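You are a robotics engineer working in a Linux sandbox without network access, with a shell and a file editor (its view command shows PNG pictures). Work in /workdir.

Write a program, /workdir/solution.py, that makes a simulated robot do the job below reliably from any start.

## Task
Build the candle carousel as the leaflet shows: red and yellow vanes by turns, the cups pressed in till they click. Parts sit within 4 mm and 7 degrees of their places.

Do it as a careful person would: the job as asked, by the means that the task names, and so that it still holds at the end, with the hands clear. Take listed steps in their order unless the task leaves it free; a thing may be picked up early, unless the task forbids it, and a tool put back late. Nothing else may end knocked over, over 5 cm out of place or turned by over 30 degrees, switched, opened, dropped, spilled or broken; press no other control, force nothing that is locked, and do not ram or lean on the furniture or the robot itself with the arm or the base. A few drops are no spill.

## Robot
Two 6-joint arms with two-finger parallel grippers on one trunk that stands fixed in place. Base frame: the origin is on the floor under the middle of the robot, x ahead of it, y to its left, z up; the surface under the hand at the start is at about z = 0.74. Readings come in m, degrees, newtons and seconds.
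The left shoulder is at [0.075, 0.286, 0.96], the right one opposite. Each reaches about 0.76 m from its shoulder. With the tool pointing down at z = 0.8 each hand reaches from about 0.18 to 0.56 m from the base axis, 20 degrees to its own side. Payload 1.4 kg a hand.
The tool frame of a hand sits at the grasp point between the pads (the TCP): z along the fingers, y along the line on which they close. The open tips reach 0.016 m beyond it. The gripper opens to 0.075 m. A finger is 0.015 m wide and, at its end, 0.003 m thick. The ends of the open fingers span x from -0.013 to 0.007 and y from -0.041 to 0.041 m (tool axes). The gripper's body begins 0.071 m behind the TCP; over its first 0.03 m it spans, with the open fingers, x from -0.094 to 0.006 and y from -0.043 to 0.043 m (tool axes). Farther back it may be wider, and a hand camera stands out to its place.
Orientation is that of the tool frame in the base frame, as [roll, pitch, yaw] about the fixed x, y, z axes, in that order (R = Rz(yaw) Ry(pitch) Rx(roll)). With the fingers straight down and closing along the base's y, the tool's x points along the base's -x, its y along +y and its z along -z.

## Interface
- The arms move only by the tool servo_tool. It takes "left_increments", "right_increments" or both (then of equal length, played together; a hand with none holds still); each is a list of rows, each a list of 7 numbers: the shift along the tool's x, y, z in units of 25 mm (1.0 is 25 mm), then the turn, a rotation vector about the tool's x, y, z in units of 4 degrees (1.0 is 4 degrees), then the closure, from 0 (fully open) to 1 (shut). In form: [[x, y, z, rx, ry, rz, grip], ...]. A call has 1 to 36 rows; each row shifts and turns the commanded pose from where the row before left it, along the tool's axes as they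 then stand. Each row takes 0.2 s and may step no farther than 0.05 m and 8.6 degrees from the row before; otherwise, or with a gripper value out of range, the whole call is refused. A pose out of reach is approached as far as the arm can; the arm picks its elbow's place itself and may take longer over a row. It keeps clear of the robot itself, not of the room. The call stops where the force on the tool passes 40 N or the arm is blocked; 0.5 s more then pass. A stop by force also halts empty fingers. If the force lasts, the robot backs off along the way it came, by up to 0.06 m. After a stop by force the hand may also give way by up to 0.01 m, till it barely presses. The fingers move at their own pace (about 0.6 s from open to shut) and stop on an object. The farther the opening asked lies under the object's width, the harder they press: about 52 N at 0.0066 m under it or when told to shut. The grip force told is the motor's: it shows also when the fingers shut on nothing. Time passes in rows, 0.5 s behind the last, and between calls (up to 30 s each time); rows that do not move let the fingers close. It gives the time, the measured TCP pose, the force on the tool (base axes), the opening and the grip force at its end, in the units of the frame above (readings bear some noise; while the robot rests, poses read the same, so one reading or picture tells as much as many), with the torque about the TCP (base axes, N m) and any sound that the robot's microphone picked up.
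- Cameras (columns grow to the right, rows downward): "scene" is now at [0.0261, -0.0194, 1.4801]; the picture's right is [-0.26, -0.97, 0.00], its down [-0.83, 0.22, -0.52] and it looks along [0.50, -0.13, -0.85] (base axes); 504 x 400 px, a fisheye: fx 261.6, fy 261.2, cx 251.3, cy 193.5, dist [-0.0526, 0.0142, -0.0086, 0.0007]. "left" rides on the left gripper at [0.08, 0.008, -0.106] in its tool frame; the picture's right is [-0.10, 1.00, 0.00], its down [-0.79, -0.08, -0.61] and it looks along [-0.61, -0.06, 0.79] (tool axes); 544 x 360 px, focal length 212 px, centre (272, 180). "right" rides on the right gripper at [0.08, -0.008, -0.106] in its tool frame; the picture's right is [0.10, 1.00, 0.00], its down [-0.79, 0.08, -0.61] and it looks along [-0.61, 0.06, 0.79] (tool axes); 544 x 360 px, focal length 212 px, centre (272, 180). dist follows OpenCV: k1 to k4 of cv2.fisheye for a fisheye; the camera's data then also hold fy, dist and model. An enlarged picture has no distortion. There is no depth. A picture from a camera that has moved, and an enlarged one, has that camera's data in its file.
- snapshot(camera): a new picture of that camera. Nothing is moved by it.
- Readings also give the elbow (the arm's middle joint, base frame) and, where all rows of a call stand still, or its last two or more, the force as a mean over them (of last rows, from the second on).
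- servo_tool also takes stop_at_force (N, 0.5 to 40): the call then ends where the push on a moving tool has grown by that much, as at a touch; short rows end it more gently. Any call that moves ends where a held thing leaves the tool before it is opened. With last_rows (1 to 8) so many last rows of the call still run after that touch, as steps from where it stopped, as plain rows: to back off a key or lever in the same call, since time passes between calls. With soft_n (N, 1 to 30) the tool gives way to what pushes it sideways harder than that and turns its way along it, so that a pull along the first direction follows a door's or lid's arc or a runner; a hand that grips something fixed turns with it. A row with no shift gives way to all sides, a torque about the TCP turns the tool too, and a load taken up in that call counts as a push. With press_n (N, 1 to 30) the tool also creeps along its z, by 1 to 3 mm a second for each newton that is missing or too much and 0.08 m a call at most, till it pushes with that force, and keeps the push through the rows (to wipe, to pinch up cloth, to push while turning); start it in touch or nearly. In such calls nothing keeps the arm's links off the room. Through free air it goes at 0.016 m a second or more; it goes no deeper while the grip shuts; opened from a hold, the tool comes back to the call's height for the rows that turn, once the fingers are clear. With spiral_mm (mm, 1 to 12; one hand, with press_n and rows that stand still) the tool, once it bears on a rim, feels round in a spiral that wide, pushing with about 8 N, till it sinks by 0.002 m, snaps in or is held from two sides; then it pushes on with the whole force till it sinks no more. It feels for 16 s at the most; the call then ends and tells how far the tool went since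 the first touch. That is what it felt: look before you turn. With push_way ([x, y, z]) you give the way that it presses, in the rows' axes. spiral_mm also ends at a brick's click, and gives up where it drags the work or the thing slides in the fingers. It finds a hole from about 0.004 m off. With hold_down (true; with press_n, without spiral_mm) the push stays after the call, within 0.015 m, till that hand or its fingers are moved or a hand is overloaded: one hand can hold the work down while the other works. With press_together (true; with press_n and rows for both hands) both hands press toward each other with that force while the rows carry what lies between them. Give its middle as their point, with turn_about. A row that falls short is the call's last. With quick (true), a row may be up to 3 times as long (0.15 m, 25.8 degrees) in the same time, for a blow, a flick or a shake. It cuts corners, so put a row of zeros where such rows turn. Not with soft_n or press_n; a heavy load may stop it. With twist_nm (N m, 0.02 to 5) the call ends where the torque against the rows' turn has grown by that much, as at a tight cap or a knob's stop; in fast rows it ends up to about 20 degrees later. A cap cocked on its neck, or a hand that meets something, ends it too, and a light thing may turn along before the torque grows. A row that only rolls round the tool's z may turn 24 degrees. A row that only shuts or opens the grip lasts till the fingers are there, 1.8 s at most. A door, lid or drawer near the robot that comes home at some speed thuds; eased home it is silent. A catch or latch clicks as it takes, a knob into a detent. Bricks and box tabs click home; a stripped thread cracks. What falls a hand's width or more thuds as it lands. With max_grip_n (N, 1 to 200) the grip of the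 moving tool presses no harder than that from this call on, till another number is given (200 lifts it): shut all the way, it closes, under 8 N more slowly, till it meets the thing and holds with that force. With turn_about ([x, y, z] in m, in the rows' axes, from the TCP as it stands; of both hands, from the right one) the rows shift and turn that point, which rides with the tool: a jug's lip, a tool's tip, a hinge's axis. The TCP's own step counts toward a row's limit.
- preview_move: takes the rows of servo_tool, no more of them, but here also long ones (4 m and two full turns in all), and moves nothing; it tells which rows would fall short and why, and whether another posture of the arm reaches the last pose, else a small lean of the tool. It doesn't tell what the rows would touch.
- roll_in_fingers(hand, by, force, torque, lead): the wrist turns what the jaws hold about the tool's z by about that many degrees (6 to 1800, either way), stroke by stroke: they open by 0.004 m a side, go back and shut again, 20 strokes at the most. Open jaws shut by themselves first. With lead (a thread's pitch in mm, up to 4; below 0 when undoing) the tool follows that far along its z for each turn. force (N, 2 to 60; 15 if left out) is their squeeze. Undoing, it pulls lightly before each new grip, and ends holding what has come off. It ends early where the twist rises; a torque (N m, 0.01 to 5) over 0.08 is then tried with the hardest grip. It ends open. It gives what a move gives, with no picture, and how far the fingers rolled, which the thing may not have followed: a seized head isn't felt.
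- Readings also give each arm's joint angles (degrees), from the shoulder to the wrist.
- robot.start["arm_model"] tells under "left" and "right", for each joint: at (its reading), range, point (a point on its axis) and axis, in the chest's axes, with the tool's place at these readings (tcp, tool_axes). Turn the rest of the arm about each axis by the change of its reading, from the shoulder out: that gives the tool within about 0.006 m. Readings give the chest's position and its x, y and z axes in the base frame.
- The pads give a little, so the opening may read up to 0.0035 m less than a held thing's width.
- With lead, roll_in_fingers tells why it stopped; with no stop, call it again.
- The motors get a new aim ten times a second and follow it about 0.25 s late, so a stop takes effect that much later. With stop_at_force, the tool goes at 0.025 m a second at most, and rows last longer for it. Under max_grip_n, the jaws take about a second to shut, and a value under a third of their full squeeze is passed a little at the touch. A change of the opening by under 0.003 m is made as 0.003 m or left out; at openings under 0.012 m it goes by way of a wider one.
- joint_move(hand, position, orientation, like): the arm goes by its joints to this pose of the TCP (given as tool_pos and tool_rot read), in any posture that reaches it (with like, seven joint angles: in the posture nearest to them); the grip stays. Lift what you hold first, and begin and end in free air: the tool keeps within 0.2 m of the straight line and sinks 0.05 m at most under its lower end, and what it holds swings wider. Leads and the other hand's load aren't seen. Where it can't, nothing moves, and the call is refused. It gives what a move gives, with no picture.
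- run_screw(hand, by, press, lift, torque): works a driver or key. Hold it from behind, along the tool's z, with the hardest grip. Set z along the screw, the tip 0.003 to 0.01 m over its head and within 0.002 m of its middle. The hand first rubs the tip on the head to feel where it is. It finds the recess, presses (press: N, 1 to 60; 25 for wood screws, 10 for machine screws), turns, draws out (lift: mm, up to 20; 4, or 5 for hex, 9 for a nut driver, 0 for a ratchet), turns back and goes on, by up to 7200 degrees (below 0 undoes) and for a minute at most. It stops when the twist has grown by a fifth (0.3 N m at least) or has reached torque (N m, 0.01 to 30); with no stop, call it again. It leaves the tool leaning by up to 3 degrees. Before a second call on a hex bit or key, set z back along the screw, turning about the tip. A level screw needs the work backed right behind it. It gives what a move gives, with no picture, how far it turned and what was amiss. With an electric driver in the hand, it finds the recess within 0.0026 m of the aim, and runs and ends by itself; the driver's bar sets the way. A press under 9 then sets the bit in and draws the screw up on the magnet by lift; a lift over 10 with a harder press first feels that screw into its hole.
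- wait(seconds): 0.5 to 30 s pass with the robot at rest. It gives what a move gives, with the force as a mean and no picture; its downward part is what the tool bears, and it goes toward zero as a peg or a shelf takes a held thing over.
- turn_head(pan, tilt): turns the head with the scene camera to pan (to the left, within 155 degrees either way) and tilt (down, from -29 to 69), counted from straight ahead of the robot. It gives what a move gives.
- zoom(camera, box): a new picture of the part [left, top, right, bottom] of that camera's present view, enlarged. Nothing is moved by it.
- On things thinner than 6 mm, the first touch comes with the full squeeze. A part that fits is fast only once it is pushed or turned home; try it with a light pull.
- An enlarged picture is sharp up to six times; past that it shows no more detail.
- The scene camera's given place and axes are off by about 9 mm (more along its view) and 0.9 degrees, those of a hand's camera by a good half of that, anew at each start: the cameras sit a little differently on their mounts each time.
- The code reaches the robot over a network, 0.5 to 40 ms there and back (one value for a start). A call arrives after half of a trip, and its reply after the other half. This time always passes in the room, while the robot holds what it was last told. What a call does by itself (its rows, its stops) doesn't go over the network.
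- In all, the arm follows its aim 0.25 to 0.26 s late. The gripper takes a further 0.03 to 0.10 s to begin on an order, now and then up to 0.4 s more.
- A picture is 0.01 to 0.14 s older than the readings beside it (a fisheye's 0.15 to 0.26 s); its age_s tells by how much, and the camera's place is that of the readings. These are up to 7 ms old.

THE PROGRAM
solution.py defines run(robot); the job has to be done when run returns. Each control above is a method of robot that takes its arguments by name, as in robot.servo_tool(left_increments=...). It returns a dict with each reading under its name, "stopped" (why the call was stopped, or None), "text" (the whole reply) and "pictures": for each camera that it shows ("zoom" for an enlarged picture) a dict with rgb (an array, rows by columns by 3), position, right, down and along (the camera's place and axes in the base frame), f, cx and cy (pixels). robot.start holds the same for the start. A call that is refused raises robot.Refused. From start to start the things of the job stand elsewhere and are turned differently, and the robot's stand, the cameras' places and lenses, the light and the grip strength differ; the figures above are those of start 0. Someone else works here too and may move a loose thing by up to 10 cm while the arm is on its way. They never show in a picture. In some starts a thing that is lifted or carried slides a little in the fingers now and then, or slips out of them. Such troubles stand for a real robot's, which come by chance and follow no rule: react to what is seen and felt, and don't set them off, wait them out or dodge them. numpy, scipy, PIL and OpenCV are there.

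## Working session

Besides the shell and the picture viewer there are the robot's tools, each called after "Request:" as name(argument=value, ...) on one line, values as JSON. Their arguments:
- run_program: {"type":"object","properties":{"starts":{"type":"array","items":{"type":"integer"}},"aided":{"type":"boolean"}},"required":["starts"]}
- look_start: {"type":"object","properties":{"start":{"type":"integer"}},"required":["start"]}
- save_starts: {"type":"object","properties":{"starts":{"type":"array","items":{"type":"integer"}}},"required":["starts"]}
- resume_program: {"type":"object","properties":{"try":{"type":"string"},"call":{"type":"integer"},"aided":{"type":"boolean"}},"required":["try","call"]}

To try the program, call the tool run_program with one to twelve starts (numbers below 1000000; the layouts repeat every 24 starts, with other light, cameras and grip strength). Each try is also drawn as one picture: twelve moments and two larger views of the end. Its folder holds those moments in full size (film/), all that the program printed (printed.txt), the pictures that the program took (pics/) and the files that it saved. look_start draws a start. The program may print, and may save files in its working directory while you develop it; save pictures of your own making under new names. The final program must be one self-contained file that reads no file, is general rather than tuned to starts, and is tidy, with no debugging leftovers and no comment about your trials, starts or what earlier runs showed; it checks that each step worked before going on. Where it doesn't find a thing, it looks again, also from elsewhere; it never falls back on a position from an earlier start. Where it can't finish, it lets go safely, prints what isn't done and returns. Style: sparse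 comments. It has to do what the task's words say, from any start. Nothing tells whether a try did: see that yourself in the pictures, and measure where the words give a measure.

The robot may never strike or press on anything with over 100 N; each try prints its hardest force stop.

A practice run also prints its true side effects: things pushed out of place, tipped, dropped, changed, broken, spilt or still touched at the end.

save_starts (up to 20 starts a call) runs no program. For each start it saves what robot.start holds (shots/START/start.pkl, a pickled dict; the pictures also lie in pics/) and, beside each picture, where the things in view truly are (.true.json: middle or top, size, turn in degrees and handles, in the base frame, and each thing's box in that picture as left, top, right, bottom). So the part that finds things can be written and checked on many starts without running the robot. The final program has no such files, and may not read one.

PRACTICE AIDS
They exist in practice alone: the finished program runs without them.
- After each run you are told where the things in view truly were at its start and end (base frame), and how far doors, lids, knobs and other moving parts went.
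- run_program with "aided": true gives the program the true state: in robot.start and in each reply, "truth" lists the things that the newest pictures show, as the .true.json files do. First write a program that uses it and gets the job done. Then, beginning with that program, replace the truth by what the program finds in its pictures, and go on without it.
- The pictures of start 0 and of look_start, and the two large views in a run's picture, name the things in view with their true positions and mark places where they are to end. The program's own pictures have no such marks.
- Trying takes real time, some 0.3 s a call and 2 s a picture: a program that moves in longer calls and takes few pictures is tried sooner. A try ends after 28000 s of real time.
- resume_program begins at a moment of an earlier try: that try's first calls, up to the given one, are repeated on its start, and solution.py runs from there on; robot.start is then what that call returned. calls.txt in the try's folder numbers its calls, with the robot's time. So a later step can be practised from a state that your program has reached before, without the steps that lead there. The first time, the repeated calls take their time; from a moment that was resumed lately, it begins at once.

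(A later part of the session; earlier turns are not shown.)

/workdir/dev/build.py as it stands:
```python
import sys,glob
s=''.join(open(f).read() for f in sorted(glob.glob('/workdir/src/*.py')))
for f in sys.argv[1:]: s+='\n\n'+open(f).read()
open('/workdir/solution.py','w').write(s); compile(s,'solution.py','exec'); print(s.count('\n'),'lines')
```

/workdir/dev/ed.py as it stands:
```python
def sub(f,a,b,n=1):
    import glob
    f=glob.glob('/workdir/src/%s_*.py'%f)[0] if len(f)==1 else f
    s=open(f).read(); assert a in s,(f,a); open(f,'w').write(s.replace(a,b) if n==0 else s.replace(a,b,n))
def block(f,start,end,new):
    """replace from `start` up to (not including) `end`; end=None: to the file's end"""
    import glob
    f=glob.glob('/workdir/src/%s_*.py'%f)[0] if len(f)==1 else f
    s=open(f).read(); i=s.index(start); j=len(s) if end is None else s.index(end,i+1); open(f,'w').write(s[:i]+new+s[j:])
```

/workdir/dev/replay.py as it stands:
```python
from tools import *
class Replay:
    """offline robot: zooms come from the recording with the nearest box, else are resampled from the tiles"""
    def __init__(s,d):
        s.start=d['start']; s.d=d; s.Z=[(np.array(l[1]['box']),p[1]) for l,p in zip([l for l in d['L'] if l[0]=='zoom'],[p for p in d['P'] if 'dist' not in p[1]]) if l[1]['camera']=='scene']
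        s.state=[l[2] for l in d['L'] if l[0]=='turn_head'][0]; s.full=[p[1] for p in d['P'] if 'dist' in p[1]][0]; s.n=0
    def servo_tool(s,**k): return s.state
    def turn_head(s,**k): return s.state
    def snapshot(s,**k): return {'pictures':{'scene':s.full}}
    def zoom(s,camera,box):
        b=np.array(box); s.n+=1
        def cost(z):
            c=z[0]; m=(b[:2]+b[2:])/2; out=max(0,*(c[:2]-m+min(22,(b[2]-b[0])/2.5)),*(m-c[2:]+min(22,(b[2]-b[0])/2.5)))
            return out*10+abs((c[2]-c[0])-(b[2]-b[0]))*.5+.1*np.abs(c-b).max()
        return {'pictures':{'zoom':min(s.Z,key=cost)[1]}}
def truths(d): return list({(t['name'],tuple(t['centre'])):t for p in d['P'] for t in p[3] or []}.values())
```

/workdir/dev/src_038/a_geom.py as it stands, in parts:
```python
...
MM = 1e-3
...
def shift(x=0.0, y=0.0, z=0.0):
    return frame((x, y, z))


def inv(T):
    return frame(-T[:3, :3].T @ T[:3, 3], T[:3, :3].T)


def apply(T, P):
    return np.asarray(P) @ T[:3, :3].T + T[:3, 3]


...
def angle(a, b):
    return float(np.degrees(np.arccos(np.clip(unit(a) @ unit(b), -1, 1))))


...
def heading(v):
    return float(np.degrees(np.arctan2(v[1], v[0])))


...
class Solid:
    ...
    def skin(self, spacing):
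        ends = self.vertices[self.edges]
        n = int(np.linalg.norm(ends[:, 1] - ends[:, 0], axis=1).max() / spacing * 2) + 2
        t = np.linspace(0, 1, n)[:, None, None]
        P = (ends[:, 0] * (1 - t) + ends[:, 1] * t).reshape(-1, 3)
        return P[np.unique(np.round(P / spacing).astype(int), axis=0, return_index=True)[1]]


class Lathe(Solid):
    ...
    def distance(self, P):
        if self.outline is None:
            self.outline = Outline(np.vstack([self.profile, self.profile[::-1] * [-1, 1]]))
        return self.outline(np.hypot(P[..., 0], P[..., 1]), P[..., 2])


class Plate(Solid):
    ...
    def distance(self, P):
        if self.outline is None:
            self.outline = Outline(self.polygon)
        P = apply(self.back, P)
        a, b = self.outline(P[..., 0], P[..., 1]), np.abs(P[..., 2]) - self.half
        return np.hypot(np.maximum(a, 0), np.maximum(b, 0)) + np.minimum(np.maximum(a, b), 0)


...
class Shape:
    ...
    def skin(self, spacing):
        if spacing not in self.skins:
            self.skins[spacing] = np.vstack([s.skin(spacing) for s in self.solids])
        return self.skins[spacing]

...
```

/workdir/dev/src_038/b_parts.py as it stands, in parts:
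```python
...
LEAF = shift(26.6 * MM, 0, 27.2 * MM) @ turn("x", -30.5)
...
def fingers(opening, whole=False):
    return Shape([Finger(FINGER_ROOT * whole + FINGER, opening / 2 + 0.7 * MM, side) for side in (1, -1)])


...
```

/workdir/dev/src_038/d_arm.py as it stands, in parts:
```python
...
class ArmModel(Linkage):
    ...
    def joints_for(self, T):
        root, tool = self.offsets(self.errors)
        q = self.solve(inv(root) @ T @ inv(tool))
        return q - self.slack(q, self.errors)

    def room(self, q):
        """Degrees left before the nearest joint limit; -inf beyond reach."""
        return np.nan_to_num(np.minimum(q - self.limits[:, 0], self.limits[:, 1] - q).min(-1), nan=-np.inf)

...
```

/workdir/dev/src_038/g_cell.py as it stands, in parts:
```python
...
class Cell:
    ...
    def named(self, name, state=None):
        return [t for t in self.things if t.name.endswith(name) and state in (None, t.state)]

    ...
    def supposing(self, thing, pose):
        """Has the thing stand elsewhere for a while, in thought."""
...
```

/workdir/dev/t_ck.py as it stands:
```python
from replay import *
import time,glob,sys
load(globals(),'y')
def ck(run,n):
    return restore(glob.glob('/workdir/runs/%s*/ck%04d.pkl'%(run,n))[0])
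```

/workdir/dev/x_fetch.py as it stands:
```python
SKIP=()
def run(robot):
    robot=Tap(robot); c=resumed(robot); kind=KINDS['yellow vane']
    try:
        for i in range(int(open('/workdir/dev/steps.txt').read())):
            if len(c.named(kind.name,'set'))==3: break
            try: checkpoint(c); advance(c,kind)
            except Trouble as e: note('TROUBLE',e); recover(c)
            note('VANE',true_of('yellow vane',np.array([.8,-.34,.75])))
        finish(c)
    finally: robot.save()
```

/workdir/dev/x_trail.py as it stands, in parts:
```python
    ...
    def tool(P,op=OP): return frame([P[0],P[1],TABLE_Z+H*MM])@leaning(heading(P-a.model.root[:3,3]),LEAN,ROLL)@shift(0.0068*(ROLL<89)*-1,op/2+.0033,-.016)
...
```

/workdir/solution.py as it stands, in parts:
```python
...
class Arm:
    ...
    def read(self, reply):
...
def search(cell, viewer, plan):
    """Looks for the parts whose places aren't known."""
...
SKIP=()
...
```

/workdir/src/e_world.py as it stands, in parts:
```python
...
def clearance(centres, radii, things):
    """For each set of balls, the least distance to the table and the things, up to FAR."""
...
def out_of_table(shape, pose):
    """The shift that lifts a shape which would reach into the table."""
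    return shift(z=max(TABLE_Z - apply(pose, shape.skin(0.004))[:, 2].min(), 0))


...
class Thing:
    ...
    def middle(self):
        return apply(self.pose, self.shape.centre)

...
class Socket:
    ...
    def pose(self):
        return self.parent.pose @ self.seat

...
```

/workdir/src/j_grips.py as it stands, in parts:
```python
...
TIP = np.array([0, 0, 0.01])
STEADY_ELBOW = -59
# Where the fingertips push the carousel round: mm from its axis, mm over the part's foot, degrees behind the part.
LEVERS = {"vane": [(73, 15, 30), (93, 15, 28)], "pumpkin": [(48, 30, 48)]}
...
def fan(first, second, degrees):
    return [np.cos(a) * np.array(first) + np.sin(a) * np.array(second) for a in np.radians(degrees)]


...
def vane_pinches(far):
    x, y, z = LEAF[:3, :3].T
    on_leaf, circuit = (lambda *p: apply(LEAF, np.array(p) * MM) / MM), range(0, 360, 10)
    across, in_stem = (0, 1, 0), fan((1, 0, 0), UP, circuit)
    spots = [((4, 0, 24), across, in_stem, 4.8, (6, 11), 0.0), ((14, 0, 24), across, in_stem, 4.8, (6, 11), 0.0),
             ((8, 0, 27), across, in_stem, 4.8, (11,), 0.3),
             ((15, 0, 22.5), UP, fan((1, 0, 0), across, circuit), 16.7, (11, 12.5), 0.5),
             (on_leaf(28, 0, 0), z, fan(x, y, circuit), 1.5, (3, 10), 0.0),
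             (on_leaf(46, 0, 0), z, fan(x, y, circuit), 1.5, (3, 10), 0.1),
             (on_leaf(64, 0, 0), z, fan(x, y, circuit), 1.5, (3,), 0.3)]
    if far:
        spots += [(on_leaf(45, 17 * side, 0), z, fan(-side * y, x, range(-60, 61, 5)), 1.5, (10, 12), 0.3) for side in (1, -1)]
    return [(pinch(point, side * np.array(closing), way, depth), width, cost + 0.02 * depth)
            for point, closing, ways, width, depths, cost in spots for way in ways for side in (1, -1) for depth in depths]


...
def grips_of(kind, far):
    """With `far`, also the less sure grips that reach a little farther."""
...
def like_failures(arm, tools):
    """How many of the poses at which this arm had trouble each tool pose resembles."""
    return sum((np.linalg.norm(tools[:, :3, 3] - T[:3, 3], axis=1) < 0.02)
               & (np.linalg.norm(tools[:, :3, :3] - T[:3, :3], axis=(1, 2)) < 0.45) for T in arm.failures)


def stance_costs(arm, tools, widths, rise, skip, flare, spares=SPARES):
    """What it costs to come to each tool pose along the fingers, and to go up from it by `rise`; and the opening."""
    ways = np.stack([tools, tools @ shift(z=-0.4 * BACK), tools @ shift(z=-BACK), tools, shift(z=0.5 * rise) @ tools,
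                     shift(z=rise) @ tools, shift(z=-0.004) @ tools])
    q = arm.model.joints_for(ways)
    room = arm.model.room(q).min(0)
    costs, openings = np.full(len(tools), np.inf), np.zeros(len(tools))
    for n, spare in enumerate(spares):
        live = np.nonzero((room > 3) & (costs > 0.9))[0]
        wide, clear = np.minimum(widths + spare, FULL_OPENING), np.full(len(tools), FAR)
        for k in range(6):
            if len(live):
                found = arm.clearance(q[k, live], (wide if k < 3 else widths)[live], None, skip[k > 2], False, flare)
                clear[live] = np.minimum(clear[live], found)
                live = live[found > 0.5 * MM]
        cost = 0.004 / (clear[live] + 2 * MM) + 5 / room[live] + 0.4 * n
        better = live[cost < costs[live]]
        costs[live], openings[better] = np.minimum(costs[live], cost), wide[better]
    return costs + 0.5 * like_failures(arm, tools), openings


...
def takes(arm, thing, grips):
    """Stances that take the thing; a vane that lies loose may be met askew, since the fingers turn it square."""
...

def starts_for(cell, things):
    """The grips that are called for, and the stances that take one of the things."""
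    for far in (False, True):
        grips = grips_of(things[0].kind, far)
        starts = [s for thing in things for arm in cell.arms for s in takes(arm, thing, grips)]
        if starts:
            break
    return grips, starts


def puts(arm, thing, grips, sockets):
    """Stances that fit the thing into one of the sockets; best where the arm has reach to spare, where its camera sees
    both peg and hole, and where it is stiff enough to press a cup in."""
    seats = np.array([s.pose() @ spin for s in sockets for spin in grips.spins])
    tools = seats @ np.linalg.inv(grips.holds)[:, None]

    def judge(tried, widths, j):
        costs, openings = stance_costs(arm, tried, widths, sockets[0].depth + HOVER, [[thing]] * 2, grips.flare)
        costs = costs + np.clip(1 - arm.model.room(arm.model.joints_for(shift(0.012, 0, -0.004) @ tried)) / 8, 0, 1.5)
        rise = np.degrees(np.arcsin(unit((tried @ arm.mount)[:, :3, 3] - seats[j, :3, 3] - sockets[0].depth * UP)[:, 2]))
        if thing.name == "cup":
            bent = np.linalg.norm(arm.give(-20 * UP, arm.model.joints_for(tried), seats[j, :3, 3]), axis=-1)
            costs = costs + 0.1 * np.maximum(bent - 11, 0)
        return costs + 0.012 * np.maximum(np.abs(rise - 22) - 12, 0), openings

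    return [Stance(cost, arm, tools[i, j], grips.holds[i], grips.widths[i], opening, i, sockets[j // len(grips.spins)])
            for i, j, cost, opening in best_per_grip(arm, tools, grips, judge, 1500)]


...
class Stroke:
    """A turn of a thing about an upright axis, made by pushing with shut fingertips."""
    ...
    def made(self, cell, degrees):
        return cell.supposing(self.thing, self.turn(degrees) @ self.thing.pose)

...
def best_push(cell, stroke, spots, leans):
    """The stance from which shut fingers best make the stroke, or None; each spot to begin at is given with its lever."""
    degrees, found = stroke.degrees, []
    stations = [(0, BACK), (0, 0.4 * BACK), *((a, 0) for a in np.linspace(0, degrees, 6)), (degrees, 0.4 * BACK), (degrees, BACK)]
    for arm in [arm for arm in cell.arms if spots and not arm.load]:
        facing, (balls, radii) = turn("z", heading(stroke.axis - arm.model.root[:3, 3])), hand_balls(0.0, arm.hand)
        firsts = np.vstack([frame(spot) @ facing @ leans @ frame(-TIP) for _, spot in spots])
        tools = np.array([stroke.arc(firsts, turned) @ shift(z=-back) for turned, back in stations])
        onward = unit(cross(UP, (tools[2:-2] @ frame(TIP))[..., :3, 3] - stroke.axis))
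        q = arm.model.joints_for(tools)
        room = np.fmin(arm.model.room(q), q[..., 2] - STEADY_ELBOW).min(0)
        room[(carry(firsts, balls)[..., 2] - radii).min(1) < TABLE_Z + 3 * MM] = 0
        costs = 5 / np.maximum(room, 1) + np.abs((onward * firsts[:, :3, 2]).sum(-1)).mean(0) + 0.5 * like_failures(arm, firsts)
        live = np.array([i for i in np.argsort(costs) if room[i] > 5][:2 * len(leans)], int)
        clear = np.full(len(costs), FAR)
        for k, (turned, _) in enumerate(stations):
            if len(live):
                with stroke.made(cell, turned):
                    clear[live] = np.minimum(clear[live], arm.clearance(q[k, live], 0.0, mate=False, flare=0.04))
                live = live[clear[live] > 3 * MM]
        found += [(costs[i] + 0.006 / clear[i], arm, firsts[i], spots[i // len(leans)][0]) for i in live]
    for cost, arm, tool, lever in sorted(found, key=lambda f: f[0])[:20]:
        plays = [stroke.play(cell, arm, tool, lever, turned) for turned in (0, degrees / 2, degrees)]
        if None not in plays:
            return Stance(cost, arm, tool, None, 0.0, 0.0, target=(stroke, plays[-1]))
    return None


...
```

```bash
cd /workdir && cat > dev/e_tmp.py <<'EOF'
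from ed import *
sub('j','''        spots += [(on_leaf(45, 17 * side, 0), z, fan(-side * y, x, range(-60, 61, 5)), 1.5, (10, 12), 0.3) for side in (1, -1)]
''','''        spots += [(on_leaf(at, aside * side, 0), z, fan(-side * y, x, range(-75, 61, 5)), 1.5, (11,), 0.3)
                  for at, aside in ((45, 17), (64, 11)) for side in (1, -1)]
''')
block('j','def starts_for','def puts','''def starts_for(cell, things):
    """The grips that are called for, and the stances that take one of the things; at need a fingertip may brush the table."""
    for far, lift in ((False, 0.0), (True, 0.0), (True, 0.003)):
        grips, starts = grips_of(things[0].kind, far), []
        for thing in things:
            with cell.supposing(thing, shift(z=lift) @ thing.pose):
                starts += [stance for arm in cell.arms for stance in takes(arm, thing, grips)]
        for stance in starts:
            stance.tool = shift(z=-lift) @ stance.tool
        if starts:
            break
    return grips, starts


''')
EOF
cd dev && python3 e_tmp.py && cd .. && python3 dev/build.py dev/rec.py dev/x_fetch.py && cat > dev/t_edge.py <<'EOF'
from t_ck import *
import replay
for run,n,degs in (('040_start67',1096,(10,0,-10,-20,-30,-40)),('040_start67',1073,(-30,-40,-50,-60,-70,-80,-90,-100,-110))):
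  c=ck(run,n)
  th=c.named('yellow vane','loose')[0]; a=c.arms[1]; th.pose=out_of_table(th.shape,th.pose)@th.pose
  pivot=apply(th.pose,np.array([3,0,8])*MM); print(run,n,th.middle()*1000)
  for deg in degs:
    st=Stroke(th,pivot,deg)
    with st.made(c,deg):
        t0=time.time(); g,S=starts_for(c,[th]); S.sort(key=lambda s:s.cost)
        print(deg,round(heading(th.pose[:,0])),len(S),'%.1fs'%(time.time()-t0))
        for s in S[:2]:
            q=a.model.joints_for(s.tool); print('   ',round(s.cost,2),s.opening,np.round(q),'clear %.1f %.1f'%(a.clearance(q,s.opening,None,[th],mate=False)[0]*1000,1000*th.shape.distance(apply(inv(th.pose)@s.tool,fingers(s.opening).skin(.002))).min()), 'mis',round(angle(s.tool[:3,1],(th.pose@LEAF)[:3,2])),np.round(apply(inv(th.pose@LEAF)@s.tool,[0,0,.016])*1000))
EOF
cd dev && OMP_NUM_THREADS=1 python3 t_edge.py
```

```text
2991 lines
040_start67 1096 [ 830.1 -291.2  747.0]
10 162 1 2.6s
    4.08 0.0155 [  -7.0   95.0  -62.0 -107.0   22.0  -72.0] clear -1.4 4.1 mis 22 [42.0 14.0 -3.0]
0 152 4 0.2s
    3.38 0.0155 [  -5.0   92.0  -56.0 -101.0   40.0  102.0] clear -0.1 3.0 mis 158 [44.0 12.0 -2.0]
    3.46 0.0155 [  -3.0   88.0  -46.0 -117.0    9.0  -77.0] clear -1.4 4.1 mis 22 [42.0 14.0 -3.0]
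-10 142 6 0.2s
    3.18 0.0155 [  -1.0   88.0  -48.0 -110.0   28.0   94.0] clear -0.1 3.0 mis 158 [44.0 12.0 -2.0]
    3.33 0.0155 [  -2.0   90.0  -55.0 -103.0   33.0   98.0] clear -0.2 3.2 mis 158 [44.0 12.0 -2.0]
-20 132 8 0.2s
    3.23 0.0155 [   3.0   90.0  -51.0 -111.0   15.0   88.0] clear -0.1 3.0 mis 158 [44.0 12.0 -2.0]
    3.3 0.0155 [   1.0   90.0  -54.0 -107.0   21.0   91.0] clear -0.1 3.2 mis 158 [44.0 12.0 -2.0]
-30 122 0 0.1s
-40 112 0 0.1s
040_start67 1073 [ 809.8 -365.9  748.4]
-30 -171 0 0.4s
-40 179 0 0.5s
-50 169 2 0.5s
    3.13 0.021500000000000002 [ -11.0   89.0  -50.0 -113.0   28.0  -72.0] clear -2.4 6.3 mis 22 [41.0 14.0 -3.0]
    4.19 0.021500000000000002 [-11.0  91.0 -56.0 -97.0  53.0 110.0] clear -1.3 3.4 mis 158 [43.0 13.0 -2.0]
-60 159 1 0.4s
    4.63 0.0155 [-10.0  91.0 -58.0 -93.0  51.0 110.0] clear 1.4 3.0 mis 158 [44.0 12.0 -2.0]
-70 149 2 0.3s
    3.58 0.0155 [  -6.0   84.0  -40.0 -111.0   39.0   99.0] clear 1.5 3.0 mis 158 [44.0 12.0 -2.0]
    3.76 0.0155 [  -7.0   87.0  -48.0 -101.0   44.0  104.0] clear 1.4 3.2 mis 158 [44.0 12.0 -2.0]
-80 139 4 0.2s
    3.47 0.0155 [  -2.0   82.0  -35.0 -118.0   27.0   92.0] clear 1.5 3.0 mis 158 [44.0 12.0 -2.0]
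    3.53 0.0155 [  -3.0   83.0  -39.0 -112.0   32.0   95.0] clear 1.4 3.2 mis 158 [44.0 12.0 -2.0]
-90 129 5 0.2s
    3.44 0.0155 [   2.0   84.0  -38.0 -119.0   14.0   86.0] clear 1.5 3.0 mis 158 [44.0 12.0 -2.0]
    3.47 0.0155 [   0.0   84.0  -39.0 -115.0   20.0   88.0] clear 1.4 3.2 mis 158 [44.0 12.0 -2.0]
-100 119 5 0.1s
    3.54 0.0155 [   4.0   87.0  -47.0 -112.0    7.0   83.0] clear 1.4 3.2 mis 158 [44.0 12.0 -2.0]
    3.55 0.0155 [   6.0   89.0  -48.0 -113.0    1.0   81.0] clear 1.5 3.0 mis 158 [44.0 12.0 -2.0]
-110 109 2 0.1s
    3.63 0.021500000000000002 [   1.0   95.0  -61.0 -108.0   -3.0 -101.0] clear -1.3 6.2 mis 22 [44.0 12.0 -2.0]
    3.7 0.021500000000000002 [  -0.0   97.0  -63.0 -107.0   26.0   93.0] clear -1.1 8.5 mis 169 [46.0 12.0 -1.0]
```

```bash
cd /workdir && cat > dev/e_tmp.py <<'EOF'
from ed import *
sub('j','STEADY_ELBOW = -59\n','STEADY_ELBOW = -54  # stretched farther, the arm is apt to jerk\n')
sub('j','np.fmin(arm.model.room(q), q[..., 2] - STEADY_ELBOW).min(0)','np.fmin(arm.model.room(q), q[..., 2] - STEADY_ELBOW + 5).min(0)')
sub('j','''    return costs + 0.5 * like_failures(arm, tools), openings''','''    return costs + 0.5 * like_failures(arm, tools) + 0.1 * np.fmax(STEADY_ELBOW + 2 - q[0, :, 2], 0), openings''')
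EOF
cd dev && python3 e_tmp.py && cd .. && python3 dev/build.py dev/rec.py dev/x_fetch.py && cd dev && echo 8 > steps.txt
```

```text
2991 lines
```

Request:
resume_program(try="031_start67", call=1069, aided=true)

```text
start 67: the program ran to its end; ended at 1891 s after 120 calls; force stops 0; side effects: none; picture: runs/041_start67/film.png
truly, at the start (base frame, m): carousel base middle [0.541, -0.013, 0.789], turned -31.0 degrees; carousel turntable middle [0.372, -0.475, 0.836], turned 166.0 degrees; peg pumpkin middle [0.497, -0.528, 0.765], turned 36.0 degrees; slim candle middle [0.472, 0.371, 0.787], turned -89.0 degrees; peg pumpkin middle [0.325, -0.157, 0.765], turned 112.0 degrees; slim candle middle [0.474, 0.296, 0.787], turned -89.0 degrees; peg pumpkin middle [0.369, -0.363, 0.765], turned 66.0 degrees; slim candle middle [0.475, 0.221, 0.787], turned -89.0 degrees; fan hub middle [0.362, -0.233, 0.764], turned 8.0 degrees; red leaf vane middle [0.589, 0.452, 0.747], turned 3.0 degrees; yellow leaf vane middle [0.582, 0.223, 0.767], turned 2.0 degrees; red leaf vane middle [0.58, 0.298, 0.767], turned 2.0 degrees; yellow leaf vane middle [0.619, -0.225, 0.766], turned 0.0 degrees; red leaf vane middle [0.619, -0.3, 0.766], turned 0.0 degrees; yellow leaf vane middle [0.813, -0.343, 0.747], turned -141.0 degrees; candle cup middle [0.355, 0.396, 0.757], turned 77.0 degrees
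truly, at the end (base frame, m): carousel base middle [0.541, -0.013, 0.789], turned -31.0 degrees; carousel turntable middle [0.54, -0.013, 0.862], turned -142.0 degrees; peg pumpkin middle [0.499, -0.019, 0.793], turned 85.0 degrees; slim candle middle [0.492, -0.096, 0.808], turned -101.0 degrees; peg pumpkin middle [0.556, 0.025, 0.793], turned 146.0 degrees; peg pumpkin middle [0.565, -0.046, 0.793], turned 120.0 degrees; slim candle middle [0.493, 0.071, 0.808], turned -100.0 degrees; fan hub middle [0.54, -0.013, 0.965], turned -146.0 degrees; red leaf vane middle [0.535, 0.06, 0.963], turned 94.0 degrees; yellow leaf vane middle [0.546, -0.087, 0.963], turned -86.0 degrees; red leaf vane middle [0.607, -0.046, 0.963], turned -26.0 degrees; yellow leaf vane middle [0.601, 0.028, 0.963], turned 34.0 degrees; red leaf vane middle [0.479, -0.055, 0.963], turned -146.0 degrees; yellow leaf vane middle [0.473, 0.019, 0.963], turned 154.0 degrees; candle cup middle [0.492, -0.096, 0.766], turned 93.0 degrees; candle cup middle [0.493, 0.07, 0.766], turned -99.0 degrees
```

```bash
cd /workdir && grep -v "None 8 8" runs/041_start67/log.txt | cut -c1-220 ; cat runs/041_start67/printed.txt; ls runs/041_start67
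```

```text
1070 1663/4 CHECKPOINT 1070 
1070 1663/10 slew? [0.78 -0.37 0.74] -50.00 2.62 8 5.70
1070 1663/10 slew? [0.78 -0.37 0.74] -80.00 2.52 8 3.88
1070 1663/11 SLEW [0.82 -0.35 0.75] -142.03 right 2.52 -80.00 -9.00 None
1072 1674/22 closer yellow vane 0.73 [-7.0 -16.9 -3.3 0.8 1.4 1.0]
1072 1674/22 VANE ([0.813, -0.343, 0.747], 42, -141.0, [0.706, 0.787])
1073 1675/23 CHECKPOINT 1073 
1073 1675/28 slew? [0.77 -0.39 0.75] -50.00 2.50 8 5.56
1073 1675/29 slew? [0.77 -0.39 0.75] -80.00 2.35 8 3.69
1073 1675/30 slew? [0.77 -0.39 0.75] -110.00 2.37 8 5.73
1073 1675/30 SLEW [0.81 -0.37 0.75] -141.31 right 2.35 -80.00 -9.00 None
1075 1683/37 closer yellow vane 0.73 [-0.1 3.4 -3.0 -0.2 -0.0 0.3]
1083 1693/48 at grasp [1.0 -1.3 1.4 -0.2 -0.4 0.3]
1094 1714/74 carousel [0.77 0.64 0.68 0.64 0.00 0.70 0.70 0.61 0.79 0.53 0.66 0.60 0.84 0.74 0.85 0.85 0.83] [0.54 -0.02] [-0.9, -174.2, 159.4]
1094 1714/74 seated? yellow vane 0.09 189
1095 1714/78 VANE ([0.827, -0.283, 0.747], 42, 151.0, [0.706, 0.787])
1096 1718/79 CHECKPOINT 1096 
1096 1718/83 slew? [0.87 -0.31 0.76] -50.00 None 3.16 3.16
1096 1718/83 slew? [0.87 -0.31 0.76] -80.00 None 3.16 3.16
1096 1718/83 slew? [0.87 -0.31 0.76] -110.00 None 3.16 3.16
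1096 1718/84 slew? [0.87 -0.31 0.76] -140.00 None 3.16 3.16
1096 1718/84 slew? [0.80 -0.27 0.75] -50.00 2.39 3.16 8.00
1096 1718/84 slew? [0.80 -0.27 0.75] -80.00 None 3.16 3.16
1096 1718/84 slew? [0.80 -0.27 0.75] -110.00 None 3.16 3.16
1096 1718/84 slew? [0.80 -0.27 0.75] -140.00 None 3.16 3.16
1096 1718/85 slew? [0.87 -0.31 0.76] 50.00 None 3.16 3.16
1096 1718/85 slew? [0.87 -0.31 0.76] 80.00 None 3.16 3.16
1096 1718/85 slew? [0.87 -0.31 0.76] 110.00 None 3.16 3.16
1096 1718/85 slew? [0.87 -0.31 0.76] 140.00 None 3.16 3.16
1096 1718/85 slew? [0.79 -0.26 0.74] -50.00 2.19 3.16 8.00
1096 1718/86 slew? [0.79 -0.26 0.74] -80.00 None 3.16 3.16
1096 1718/86 slew? [0.79 -0.26 0.74] -110.00 None 3.16 3.16
1096 1718/86 slew? [0.79 -0.26 0.74] -140.00 None 3.16 3.16
1096 1718/86 ROUTE yellow vane 5.62 loose right 3.16 [76.2 23.2 13.5] meet left 1.27 60 lean 67.90 69.29
1096 1718/86 CRANK 60 60 18 left 0.71 [0.48 0.06 0.97] 25.36
1101 1735/102 at grasp [0.4 -0.4 1.0 -0.5 -0.3 0.1]
1112 1755/146 doubtful turntable 5
1112 1755/150 carousel [0.79 0.57 0.69 0.68 0.00 0.71 0.69 0.65 0.67 0.79 0.68 0.58 0.78 0.82 0.81 0.83 0.76] [0.54 -0.02] [-0.8, -53.8, -143.4]
1112 1755/150 VANE ([0.827, -0.283, 0.747], 42, 151.0, [0.706, 0.787])
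1113 1761/156 CHECKPOINT 1113 
1113 1761/159 slew? [0.87 -0.31 0.76] -50.00 None 3.16 3.16
1113 1761/160 slew? [0.87 -0.31 0.76] -80.00 None 3.16 3.16
1113 1761/160 slew? [0.87 -0.31 0.76] -110.00 None 3.16 3.16
1113 1761/160 slew? [0.87 -0.31 0.76] -140.00 None 3.16 3.16
1113 1761/161 slew? [0.80 -0.27 0.75] -50.00 2.39 3.16 8.00
1113 1761/161 slew? [0.80 -0.27 0.75] -80.00 None 3.16 3.16
1113 1761/161 slew? [0.80 -0.27 0.75] -110.00 None 3.16 3.16
1113 1761/161 slew? [0.80 -0.27 0.75] -140.00 None 3.16 3.16
1113 1761/162 slew? [0.87 -0.31 0.76] 50.00 None 3.16 3.16
1113 1761/162 slew? [0.87 -0.31 0.76] 80.00 None 3.16 3.16
1113 1761/162 slew? [0.87 -0.31 0.76] 110.00 None 3.16 3.16
1113 1761/162 slew? [0.87 -0.31 0.76] 140.00 None 3.16 3.16
1113 1761/163 slew? [0.79 -0.26 0.74] -50.00 2.19 3.16 8.00
1113 1761/163 slew? [0.79 -0.26 0.74] -80.00 None 3.16 3.16
1113 1761/163 slew? [0.79 -0.26 0.74] -110.00 None 3.16 3.16
1113 1761/163 slew? [0.79 -0.26 0.74] -140.00 None 3.16 3.16
1113 1761/163 ROUTE yellow vane 4.96 loose right 3.16 [76.2 23.2 13.5] meet left 0.44 0 lean 67.90 70.65
1115 1774/174 closer yellow vane 0.81 [-6.1 -12.8 0.9 1.1 -2.5 0.4]
1115 1774/174 VANE ([0.827, -0.283, 0.747], 42, 151.0, [0.706, 0.787])
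1116 1775/175 CHECKPOINT 1116 
1116 1775/180 slew? [0.86 -0.33 0.76] -50.00 None 3.52 3.52
1116 1775/180 slew? [0.86 -0.33 0.76] -80.00 None 3.52 3.52
1116 1775/180 slew? [0.86 -0.33 0.76] -110.00 None 3.52 3.52
1116 1775/180 slew? [0.86 -0.33 0.76] -140.00 None 3.52 3.52
1116 1775/181 slew? [0.80 -0.28 0.75] -50.00 1.78 3.52 8.00
1116 1775/181 slew? [0.80 -0.28 0.75] -80.00 None 3.52 3.52
1116 1775/181 slew? [0.80 -0.28 0.75] -110.00 None 3.52 3.52
1116 1775/181 slew? [0.80 -0.28 0.75] -140.00 None 3.52 3.52
1116 1775/181 slew? [0.86 -0.33 0.76] 50.00 None 3.52 3.52
1116 1775/182 slew? [0.86 -0.33 0.76] 80.00 None 3.52 3.52
1116 1775/182 slew? [0.86 -0.33 0.76] 110.00 None 3.52 3.52
1116 1775/182 slew? [0.86 -0.33 0.76] 140.00 None 3.52 3.52
1116 1775/182 slew? [0.79 -0.28 0.74] -50.00 1.89 3.52 8.00
1116 1775/182 slew? [0.79 -0.28 0.74] -80.00 None 3.52 3.52
1116 1775/182 slew? [0.79 -0.28 0.74] -110.00 None 3.52 3.52
1116 1775/183 slew? [0.79 -0.28 0.74] -140.00 None 3.52 3.52
1116 1775/183 ROUTE yellow vane 5.73 loose right 3.52 [79.4 21.3 14.6] meet left 0.51 0 lean 70.28 66.84
1118 1788/197 closer yellow vane 0.77 [2.1 3.6 -4.6 -1.7 2.4 -0.0]
1128 1802/212 at grasp [-0.2 1.2 -0.5 -0.2 0.3 -0.1]
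1129 1804/214 closed yellow vane 1.80 1.50 26.80
1134 1808/224 observe ['yellow vane'] [0.57] 12 0 [0.36 0.80] [179.0 208.0] [1.9 -0.8 1.7 -0.6 -2.0 -2.4] cam [-3.0 -0.2 -0.6 -0.8 0.2 0.0]
1134 1808/224 VANE ([0.826, -0.282, 0.773], 57, 144.0, [0.742, 0.805])
1135 1810/226 CHECKPOINT 1135 
1135 1810/228 ROUTE yellow vane 2.04 held right 0.00 [80.5 24.0 12.2] meet left 0.54 0 lean 68.28 70.65
1139 1821/246 observe ['yellow vane'] [0.57] 12 0 [0.58 0.60] [218.0 182.0] [-4.1 -7.6 -2.4 -0.4 0.9 0.9] cam [-1.1 -1.3 -1.1 0.6 0.4 -0.3]
1147 1832/262 at grasp [-0.25 0.39 -0.04 0.11 0.17 0.32]
1148 1834/266 closed yellow vane 2.00 1.50 26.50
1155 1846/285 observe ['yellow vane'] [0.67] 0 0 [0.53 0.80] [141.0 216.0] [-1.6 -0.1 -0.8 0.6 0.9 -0.1] cam [0.11 0.64 0.10 0.09 0.10 -0.06]
1155 1846/285 VANE ([0.608, -0.043, 0.963], 3, -23.0, [0.939, 0.986])
1156 1847/287 CHECKPOINT 1156 
1156 1847/287 ROUTE yellow vane 0.35 held left 0.00 [61.2 -5.6 30.6]  left 0.35 0 lean 82.11 71.62
1159 1852/295 over 0.79 0.89 27.20 0.72
1163 1859/304 observe ['hub', 'yellow vane'] [0.69 0.65] 0 0 [0.77 0.59 0.66 0.78] [159.0 167.0 134.0 165.0] [-0.43 0.16 0.44 -0.07 0.15 -0.05] [1.0 -0.0 0.0 -0.3 0.3 0.3] cam [-3.2 -0.2 -1.0 0.2 -0.0 0.3]
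1163 1859/304 misfit 2.68 27.89 0.70
1164 1860/307 over 0.70 0.64 18.88 1.06
1166 1860/309 observe ['hub', 'yellow vane'] [0.66 0.65] 0 0 [0.77 0.58 0.61 0.78] [161.0 171.0 126.0 164.0] [-0.1 -0.0 -1.3 0.1 0.2 4.9] [-0.33 0.06 -0.25 0.11 0.01 -0.10] cam [-3.8 0.5 -2.4 0.1 0.1 0.0]
1166 1860/309 misfit 1.91 19.83 4.71
1172 1868/320 over 0.50 0.74 15.85 0.43
1173 1869/324 enter 1.19 12.75 0.39 F [-0.60 -0.10 0.90]
1174 1871/327 enter 1.93 12.70 0.70 F [-0.90 -0.40 1.00]
1175 1872/331 enter 1.22 10.48 0.97 F [-1.1 1.1 1.5]
1176 1874/336 down 1.02 -0.06 0.21 F [-0.50 1.00 0.60]
1177 1874/338 bear 3 0.93 -1.63 0.20 F [0.2 0.3 2.9]
1179 1874/341 observe ['hub', 'yellow vane'] [0.53 0.61] 0 0 [0.67 0.50 0.47 0.77] [116.0 129.0 135.0 136.0] [-0.6 -0.3 -0.3 -0.4 -1.3 -3.7] [-0.52 0.27 0.62 -0.46 -0.45 -0.09] cam [-3.9 0.6 -1.8 0.1 0.1 0.3]
1179 1874/341 misfit 0.35 -0.22 3.83
1189 1891/368 carousel [0.74 0.45 0.68 0.66 0.00 0.72 0.68 0.62 0.68 0.79 0.53 0.49 0.79 0.79 0.86 0.84 0.77 0.89] [0.54 -0.02] [-0.9, -52.5, -145.9]
1189 1891/368 VANE ([0.607, -0.046, 0.963], 3, -26.0, [0.939, 0.986])
calls.txt
ck1070.pkl
ck1073.pkl
ck1096.pkl
ck1113.pkl
ck1116.pkl
ck1135.pkl
ck1156.pkl
data.pkl
film
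film.png
k1072_closer.pkl
k1075_closer.pkl
k1115_closer.pkl
k1118_closer.pkl
k1134_observe.pkl
k1139_observe.pkl
k1155_observe.pkl
k1163_observe.pkl
k1166_observe.pkl
k1179_observe.pkl
log.txt
o1072_0.jpg
o1075_0.jpg
o1094_0.jpg
o1112_0.jpg
o1115_0.jpg
o1118_0.jpg
o1134_0.jpg
o1134_1.jpg
o1139_0.jpg
o1139_1.jpg
o1155_0.jpg
o1155_1.jpg
o1163_0.jpg
o1163_1.jpg
o1166_0.jpg
o1166_1.jpg
o1179_0.jpg
o1179_1.jpg
o1189_0.jpg
pics
printed.txt
solution.py
```

```bash
cd /workdir && cat > dev/build.py <<'EOF'
"""no arguments: the final build (no #D lines); else a dev build with these files appended"""
import sys,glob
s=''.join(open(f).read() for f in sorted(glob.glob('/workdir/src/*.py')))
if len(sys.argv)==1: s=''.join(l for l in s.splitlines(True) if not l.rstrip().endswith('#D'))
for f in sys.argv[1:]: s+='\n\n'+open(f).read()
compile(s,'solution.py','exec'); open('/workdir/solution.py','w').write(s); print(s.count('\n'),'lines')
EOF
python3 dev/build.py && cat > dev/t_lint.py <<'EOF'
import ast,re,builtins,symtable
s=open('/workdir/solution.py').read(); t=ast.parse(s)
names=[n.id for n in ast.walk(t) if isinstance(n,ast.Name) and isinstance(n.ctx,ast.Load)]
attrs=[n.attr for n in ast.walk(t) if isinstance(n,ast.Attribute) and isinstance(n.ctx,ast.Load)]
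top=set()
for n in t.body:
    if isinstance(n,(ast.FunctionDef,ast.ClassDef)): top.add(n.name)
    elif isinstance(n,ast.Assign): top|={x.id for g in n.targets for x in ast.walk(g) if isinstance(x,ast.Name)}
    elif isinstance(n,(ast.Import,ast.ImportFrom)): top|={(a.asname or a.name) for a in n.names}
print('unused top:',[x for x in top if x not in names])
print('unused methods:',[f.name for c in t.body if isinstance(c,ast.ClassDef) for f in c.body if isinstance(f,ast.FunctionDef) and f.name not in attrs and not f.name.startswith('__')])
print('unused attrs:',{n.attr for n in ast.walk(t) if isinstance(n,ast.Attribute) and isinstance(n.ctx,ast.Store)}-set(attrs))
print('unread attrs never stored:',sorted({n.attr for n in ast.walk(t) if isinstance(n,ast.Attribute) and isinstance(n.value,ast.Name) and n.value.id in('self','cell','arm','thing','stance','sight','socket') and isinstance(n.ctx,ast.Load)}-{n.attr for n in ast.walk(t) if isinstance(n,ast.Attribute) and isinstance(n.ctx,ast.Store)}-{f.name for f in ast.walk(t) if isinstance(f,ast.FunctionDef)}))
def walk(tb):
    for x in tb.get_symbols():
        if x.is_global() and x.is_referenced() and x.get_name() not in top and not hasattr(builtins,x.get_name()): print('undefined',tb.get_name(),x.get_name())
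    for c in tb.get_children(): walk(c)
walk(symtable.symtable(s,'s','exec'))
for f in ast.walk(t):
    if isinstance(f,ast.FunctionDef):
        loads={n.id for n in ast.walk(f) if isinstance(n,ast.Name) and isinstance(n.ctx,ast.Load)}
        st={n.id for n in ast.walk(f) if isinstance(n,ast.Name) and isinstance(n.ctx,ast.Store)}|{a.arg for a in f.args.args}
        u=st-loads-{'_','self'}
        if u: print('unused local',f.name,u)
print('long lines',[(i+1,len(l)) for i,l in enumerate(s.split('\n')) if len(l)>135])
print([l for l in s.split('\n') if re.search(r'note\(|keep\(|checkpoint|SKIP|true_of|open\(|\bMD\b',l)])
EOF
python3 dev/t_lint.py; cat src/c_fit.py
```

```text
2857 lines
unused top: ['run']
unused methods: ['ray']
unused attrs: {'edge', 'along', 'squeeze'}
unread attrs never stored: ['AXES', 'CELL', 'CORNER', 'FRICTION', 'LEVEL', 'SQUARE', 'STIFFNESS', 'SWEEP', 'SWIVEL_PLAY']
undefined top k
undefined top x
undefined top y
undefined top degrees
undefined top a
unused local patches {'count'}
long lines [(1343, 137), (1917, 139)]
[]


# ---------------------------------------------------------------- fitting shapes to pictures

class Picture:
    """A picture without distortion; an enlarged one is turned against its camera, whose given pose is `whole`."""

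    def __init__(self, data, gains=(1, 1, 1), whole=None):
        self.rgb = cv2.GaussianBlur(np.asarray(data["rgb"], np.float32), (0, 0), 0.8) * np.float32(gains)
        self.f, self.centre = data["f"], np.array([data["cx"], data["cy"]]) - 0.5
        self.size = np.array(self.rgb.shape[1::-1])
        self.told = camera_pose(data)
        self.turned = np.eye(4) if whole is None else frame(R=whole[:3, :3].T @ self.told[:3, :3])

    def project(self, P):
        return P[..., :2] / np.maximum(P[..., 2:], 1e-3) * self.f + self.centre

    def ray(self, u):
        u = (np.asarray(u, float) - self.centre) / self.f
        return unit(np.concatenate([u, np.ones(u.shape[:-1] + (1,))], -1))

    def holds(self, u, margin=3):
        return ((u > margin) & (u < self.size - 1 - margin)).all(-1)

    def sample(self, u, image=None):
        u = np.float32(u)
        return cv2.remap(self.rgb if image is None else image, u[..., 0], u[..., 1], cv2.INTER_LINEAR,
                         borderMode=cv2.BORDER_REPLICATE)


def lens_of(data):
    return {**data, "rgb": None, "size": np.array(data["rgb"].shape[1::-1], float)}


def camera_pose(data):
    axes = np.array([data["right"], data["down"], data["along"]], float).T
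    return frame(data["position"], Rotation.from_matrix(axes).as_matrix())


class Guess:
    """A pose being estimated, with what was known of it before; without that it is fixed."""

    def __init__(self, pose, known=None, favour=0.0, holder=None):
        self.pose, self.prior, self.known = pose.copy(), pose.copy(), known
        self.favour, self.holder = favour, holder
        self.covariance = np.zeros((6, 6))


class Sight:
    """One shape, at `seat` on the body, in one picture; `screens` are the things that may hide it."""

    def __init__(self, picture, camera, shape, body, screens=(), count=220, seat=np.eye(4)):
        self.picture, self.camera, self.shape, self.body = picture, camera, shape, body
        self.screens, self.count, self.seat = screens, count, seat
        self.points = np.zeros((0, 3))
        self.score = self.gain = 0.0

    def lens(self):
        return self.camera.pose @ self.picture.turned

    def relative(self):
        return inv(self.lens()) @ self.body.pose @ self.seat

    def trace(self):
        """Spreads points over the edges that the camera should see."""
        pic, T = self.picture, self.relative()
        eye = inv(T)[:3, 3]
        ends, outward, solid, edge = [], [], [], []
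        for i, s in enumerate(self.shape.drawn):
            keep, out = s.seen_edges(eye)
            ends.append(s.vertices[s.edges[keep]])
            outward.append(out)
            solid.append(np.full(len(keep), i))
            edge.append(keep)
        ends, outward, solid, edge = (np.concatenate(x) for x in (ends, outward, solid, edge))
        seen = apply(T, ends)
        u = pic.project(seen)
        step = u[:, 1] - u[:, 0]
        usable = (seen[..., 2] > 0.02).all(1) & (u.max(1) > 0).all(1) & (u.min(1) < pic.size).all(1)
        length = np.linalg.norm(step, axis=1) * usable
        weight = length * np.array([3.0 if s.paint == "hole" else 1.0 for s in self.shape.drawn])[solid]
        total = np.cumsum(weight)
        self.spacing = max(2.0, total[-1] / self.count)
        at = np.arange(self.spacing / 2, total[-1], self.spacing)
        k = np.searchsorted(total, at)
        t = (1 - (total[k] - at) / weight[k])[:, None]
        P = ends[k, 0] * (1 - t) + ends[k, 1] * t
        keep = pic.holds(pic.project(apply(T, P)))
        keep[keep] = ~self.shape.blocks(eye, P[keep])
        self.unscreened = int(keep.sum())
        world = apply(self.body.pose @ self.seat, P)
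        for screen in self.screens:
            if keep.any():
                back = inv(screen.pose)
                keep[keep] = ~screen.shape.blocks(apply(back, self.camera.pose[:3, 3]), apply(back, world[keep]),
                                                  2 * MM, -0.4 * MM)
        k, self.points, self.along = k[keep], P[keep], t[keep]
        self.solid, self.edge = solid[k], edge[k]
        self.rough = np.array([s.rough for s in self.shape.drawn])[self.solid]
        normal = unit(step[k][:, ::-1] * [1, -1])
        self.pixels = pic.project(apply(T, self.points))
        side = ((pic.project(apply(T, self.points + 1e-4 * outward[k])) - self.pixels) * normal).sum(1)
        self.normal = normal * np.where(side < 0, -1, 1)[:, None]
        self.rim = np.abs(outward[k]).sum(1) > 0

    def strength(self, reach):
        """How much each place along each point's normal looks like that point's edge."""
        steps = np.arange(-reach - 3, reach + 4)
        line = self.pixels[:, None] + self.normal[:, None] * steps[:, None]
        aside = 1.5 * self.normal[:, None, ::-1] * [1, -1]
        colour = (self.picture.sample(line - aside) + self.picture.sample(line) + self.picture.sample(line + aside)) / 3
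        slope = (colour[:, 4:-2] - colour[:, 2:-4]) / 2
        grey = slope.mean(-1)
        size = np.sqrt(grey ** 2 + 2 * ((slope - grey[..., None]) ** 2).sum(-1))
        inner, outer = colour[:, :-6], colour[:, 6:]
        contrast = size / (1.5 + 0.012 * (inner + outer).mean(-1))
        trust = np.ones_like(size)
        for i in np.unique(self.solid):
            m = self.solid == i
            trust[m] = plausible(self.shape.drawn[i].paint, inner[m], outer[m], self.rim[m, None])
        return size, trust * contrast ** 2 / (1 + contrast ** 2)

    def match(self, reach):
        self.trace()
        if not len(self.points):
            return
        size, quality = self.strength(reach)
        a, b, c = size[:, :-2], size[:, 1:-1], size[:, 2:]
        quality = quality[:, 1:-1] * ((b >= a) & (b > c)) * (0.6 + 0.4 * b / (size.max(1, keepdims=True) + 1e-6))
        offset = np.arange(1 - reach, reach) + 0.5 * (a - c) / np.minimum(a - 2 * b + c, -1e-6)
        best = np.argsort(-quality, axis=1)[:, :4]
        self.quality = np.take_along_axis(quality, best, 1)
        self.offset = np.take_along_axis(offset, best, 1) * (self.quality > 0)

    def doubtful(self):
        """Whether enough is in view to tell that the shape, or the holes in it, don't fit."""
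        if len(self.points) <= 20:
            return False
        holes = self.support[self.solid >= len(self.shape.solids)]
        return self.score < 0.4 or len(holes) > 10 and holes.mean() < 0.3

    def pull(self, sigma):
        """Residuals in pixels, their weights, and how they change with a nudge of the body or the camera."""
        X = apply(self.relative(), self.points)
        miss = self.offset - ((self.picture.project(X) - self.pixels) * self.normal).sum(1)[:, None]
        scale = self.picture.f / X[:, 2]
        rough = ((self.rough + 0.1 * MM) * scale)[:, None]
        like = self.quality * np.exp(-0.5 * miss ** 2 / (sigma ** 2 + rough ** 2))
        total = like.sum(1) + 1e-9
        self.support = (self.quality * np.exp(-0.5 * miss ** 2 / (1.4 ** 2 + rough ** 2))).max(1)
        self.score = float(self.support.mean())
        self.gain = (self.score + self.body.favour - 0.35) * len(X) * self.spacing
        grad = np.c_[self.normal, -(self.normal * X[:, :2]).sum(1) / X[:, 2]] * scale[:, None]
        grad = grad @ self.lens()[:3, :3].T
        lever = apply(self.seat, self.points) @ self.body.pose[:3, :3].T
        sight = X @ self.lens()[:3, :3].T
        noise = 0.6 ** 2 + (self.rough * scale) ** 2 + (0.25 * sigma) ** 2
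        weight = total / (total + 0.15) / noise * min(1.0, 50 / len(X), self.spacing / 8)
        return (like * miss).sum(1) / total, weight, np.c_[grad, cross(lever, grad)], -np.c_[grad, cross(sight, grad)]


def adjust(sights, reaches=(12, 6, 4)):
    """Moves the free poses until the shapes' edges lie on the pictures' edges."""
    free = list({id(g): g for s in sights for g in (s.camera, s.body) if g.known is not None}.values())
    slot = {id(g): slice(6 * i, 6 * i + 6) for i, g in enumerate(free)}
    for reach in reaches:
        for s in sights:
            s.match(reach)
            s.score = s.gain = 0.0
        for sigma in np.maximum(1.0, reach * np.array([0.5, 0.35, 0.25, 0.2])):
            H, b = np.zeros((6 * len(free),) * 2), np.zeros(6 * len(free))
            for g in free:
                H[slot[id(g)], slot[id(g)]] += g.known
                b[slot[id(g)]] += g.known @ gap(g.prior, g.pose)
            for s in sights:
                if len(s.points):
                    residual, weight, by_body, by_camera = s.pull(sigma)
                    J = np.zeros((len(residual), len(b)))
                    for g, part in ((s.body, by_body), (s.camera, by_camera)):
                        if g.known is not None:
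                            J[:, slot[id(g)]] += part
                    H += J.T @ (J * weight[:, None])
                    b += J.T @ (residual * weight)
            covariance = np.linalg.inv(H)
            step = covariance @ b
            for g in free:
                g.pose = nudge(g.pose, step[slot[id(g)]])
                g.covariance = covariance[slot[id(g)], slot[id(g)]]


def slide(sight, reach):
    """The shift in pixels that best lays the shape's edges on the picture, by trying all up to `reach`."""
    sight.trace()
    if len(sight.points) < 10:
        return np.zeros(2)
    pic = sight.picture
    shrink = max(1, int(np.ceil(reach / 16)))
    small = cv2.GaussianBlur(pic.rgb, (0, 0), 0.7 * shrink)
    ticks = np.arange(-reach, reach + 1, shrink)
    shifts = np.stack(np.meshgrid(ticks, ticks), -1).reshape(-1, 2)
    m = slice(None, None, max(1, len(sight.points) // 100))
    at = sight.pixels[m, None] + shifts
    out = sight.normal[m, None] * (1 + shrink)
    inner, outer = pic.sample(at - out, small), pic.sample(at + out, small)
    contrast = np.linalg.norm(inner - outer, axis=-1) / (12 + 0.12 * (inner + outer).mean(-1))
    quality = contrast ** 2 / (1 + contrast ** 2)
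    solid, rim = sight.solid[m], sight.rim[m]
    for i in np.unique(solid):
        k = solid == i
        quality[k] *= plausible(sight.shape.drawn[i].paint, inner[k], outer[k], rim[k, None])
    total = np.where(pic.holds(at), quality, 0.2).mean(0) * (1 - 0.05 * (shifts ** 2).sum(1) / reach ** 2)
    return shifts[np.argmax(total)].astype(float)


def snap_to(sight, reach, mover, level=False):
    """Moves the body or the camera by the best shift, across the line of sight or on the level."""
    du = slide(sight, reach)
    if len(sight.points):
        depth = apply(sight.relative(), sight.points)[:, 2].mean()
        d = sight.lens()[:3, :2] @ du * depth / sight.picture.f
        ray = unit(apply(sight.body.pose @ sight.seat, sight.points.mean(0)) - sight.camera.pose[:3, 3])
        if level and ray[2] < -0.45:
            d = d - ray * d[2] / ray[2]
        mover.pose = shift(*(d if mover is sight.body else -d)) @ mover.pose
```

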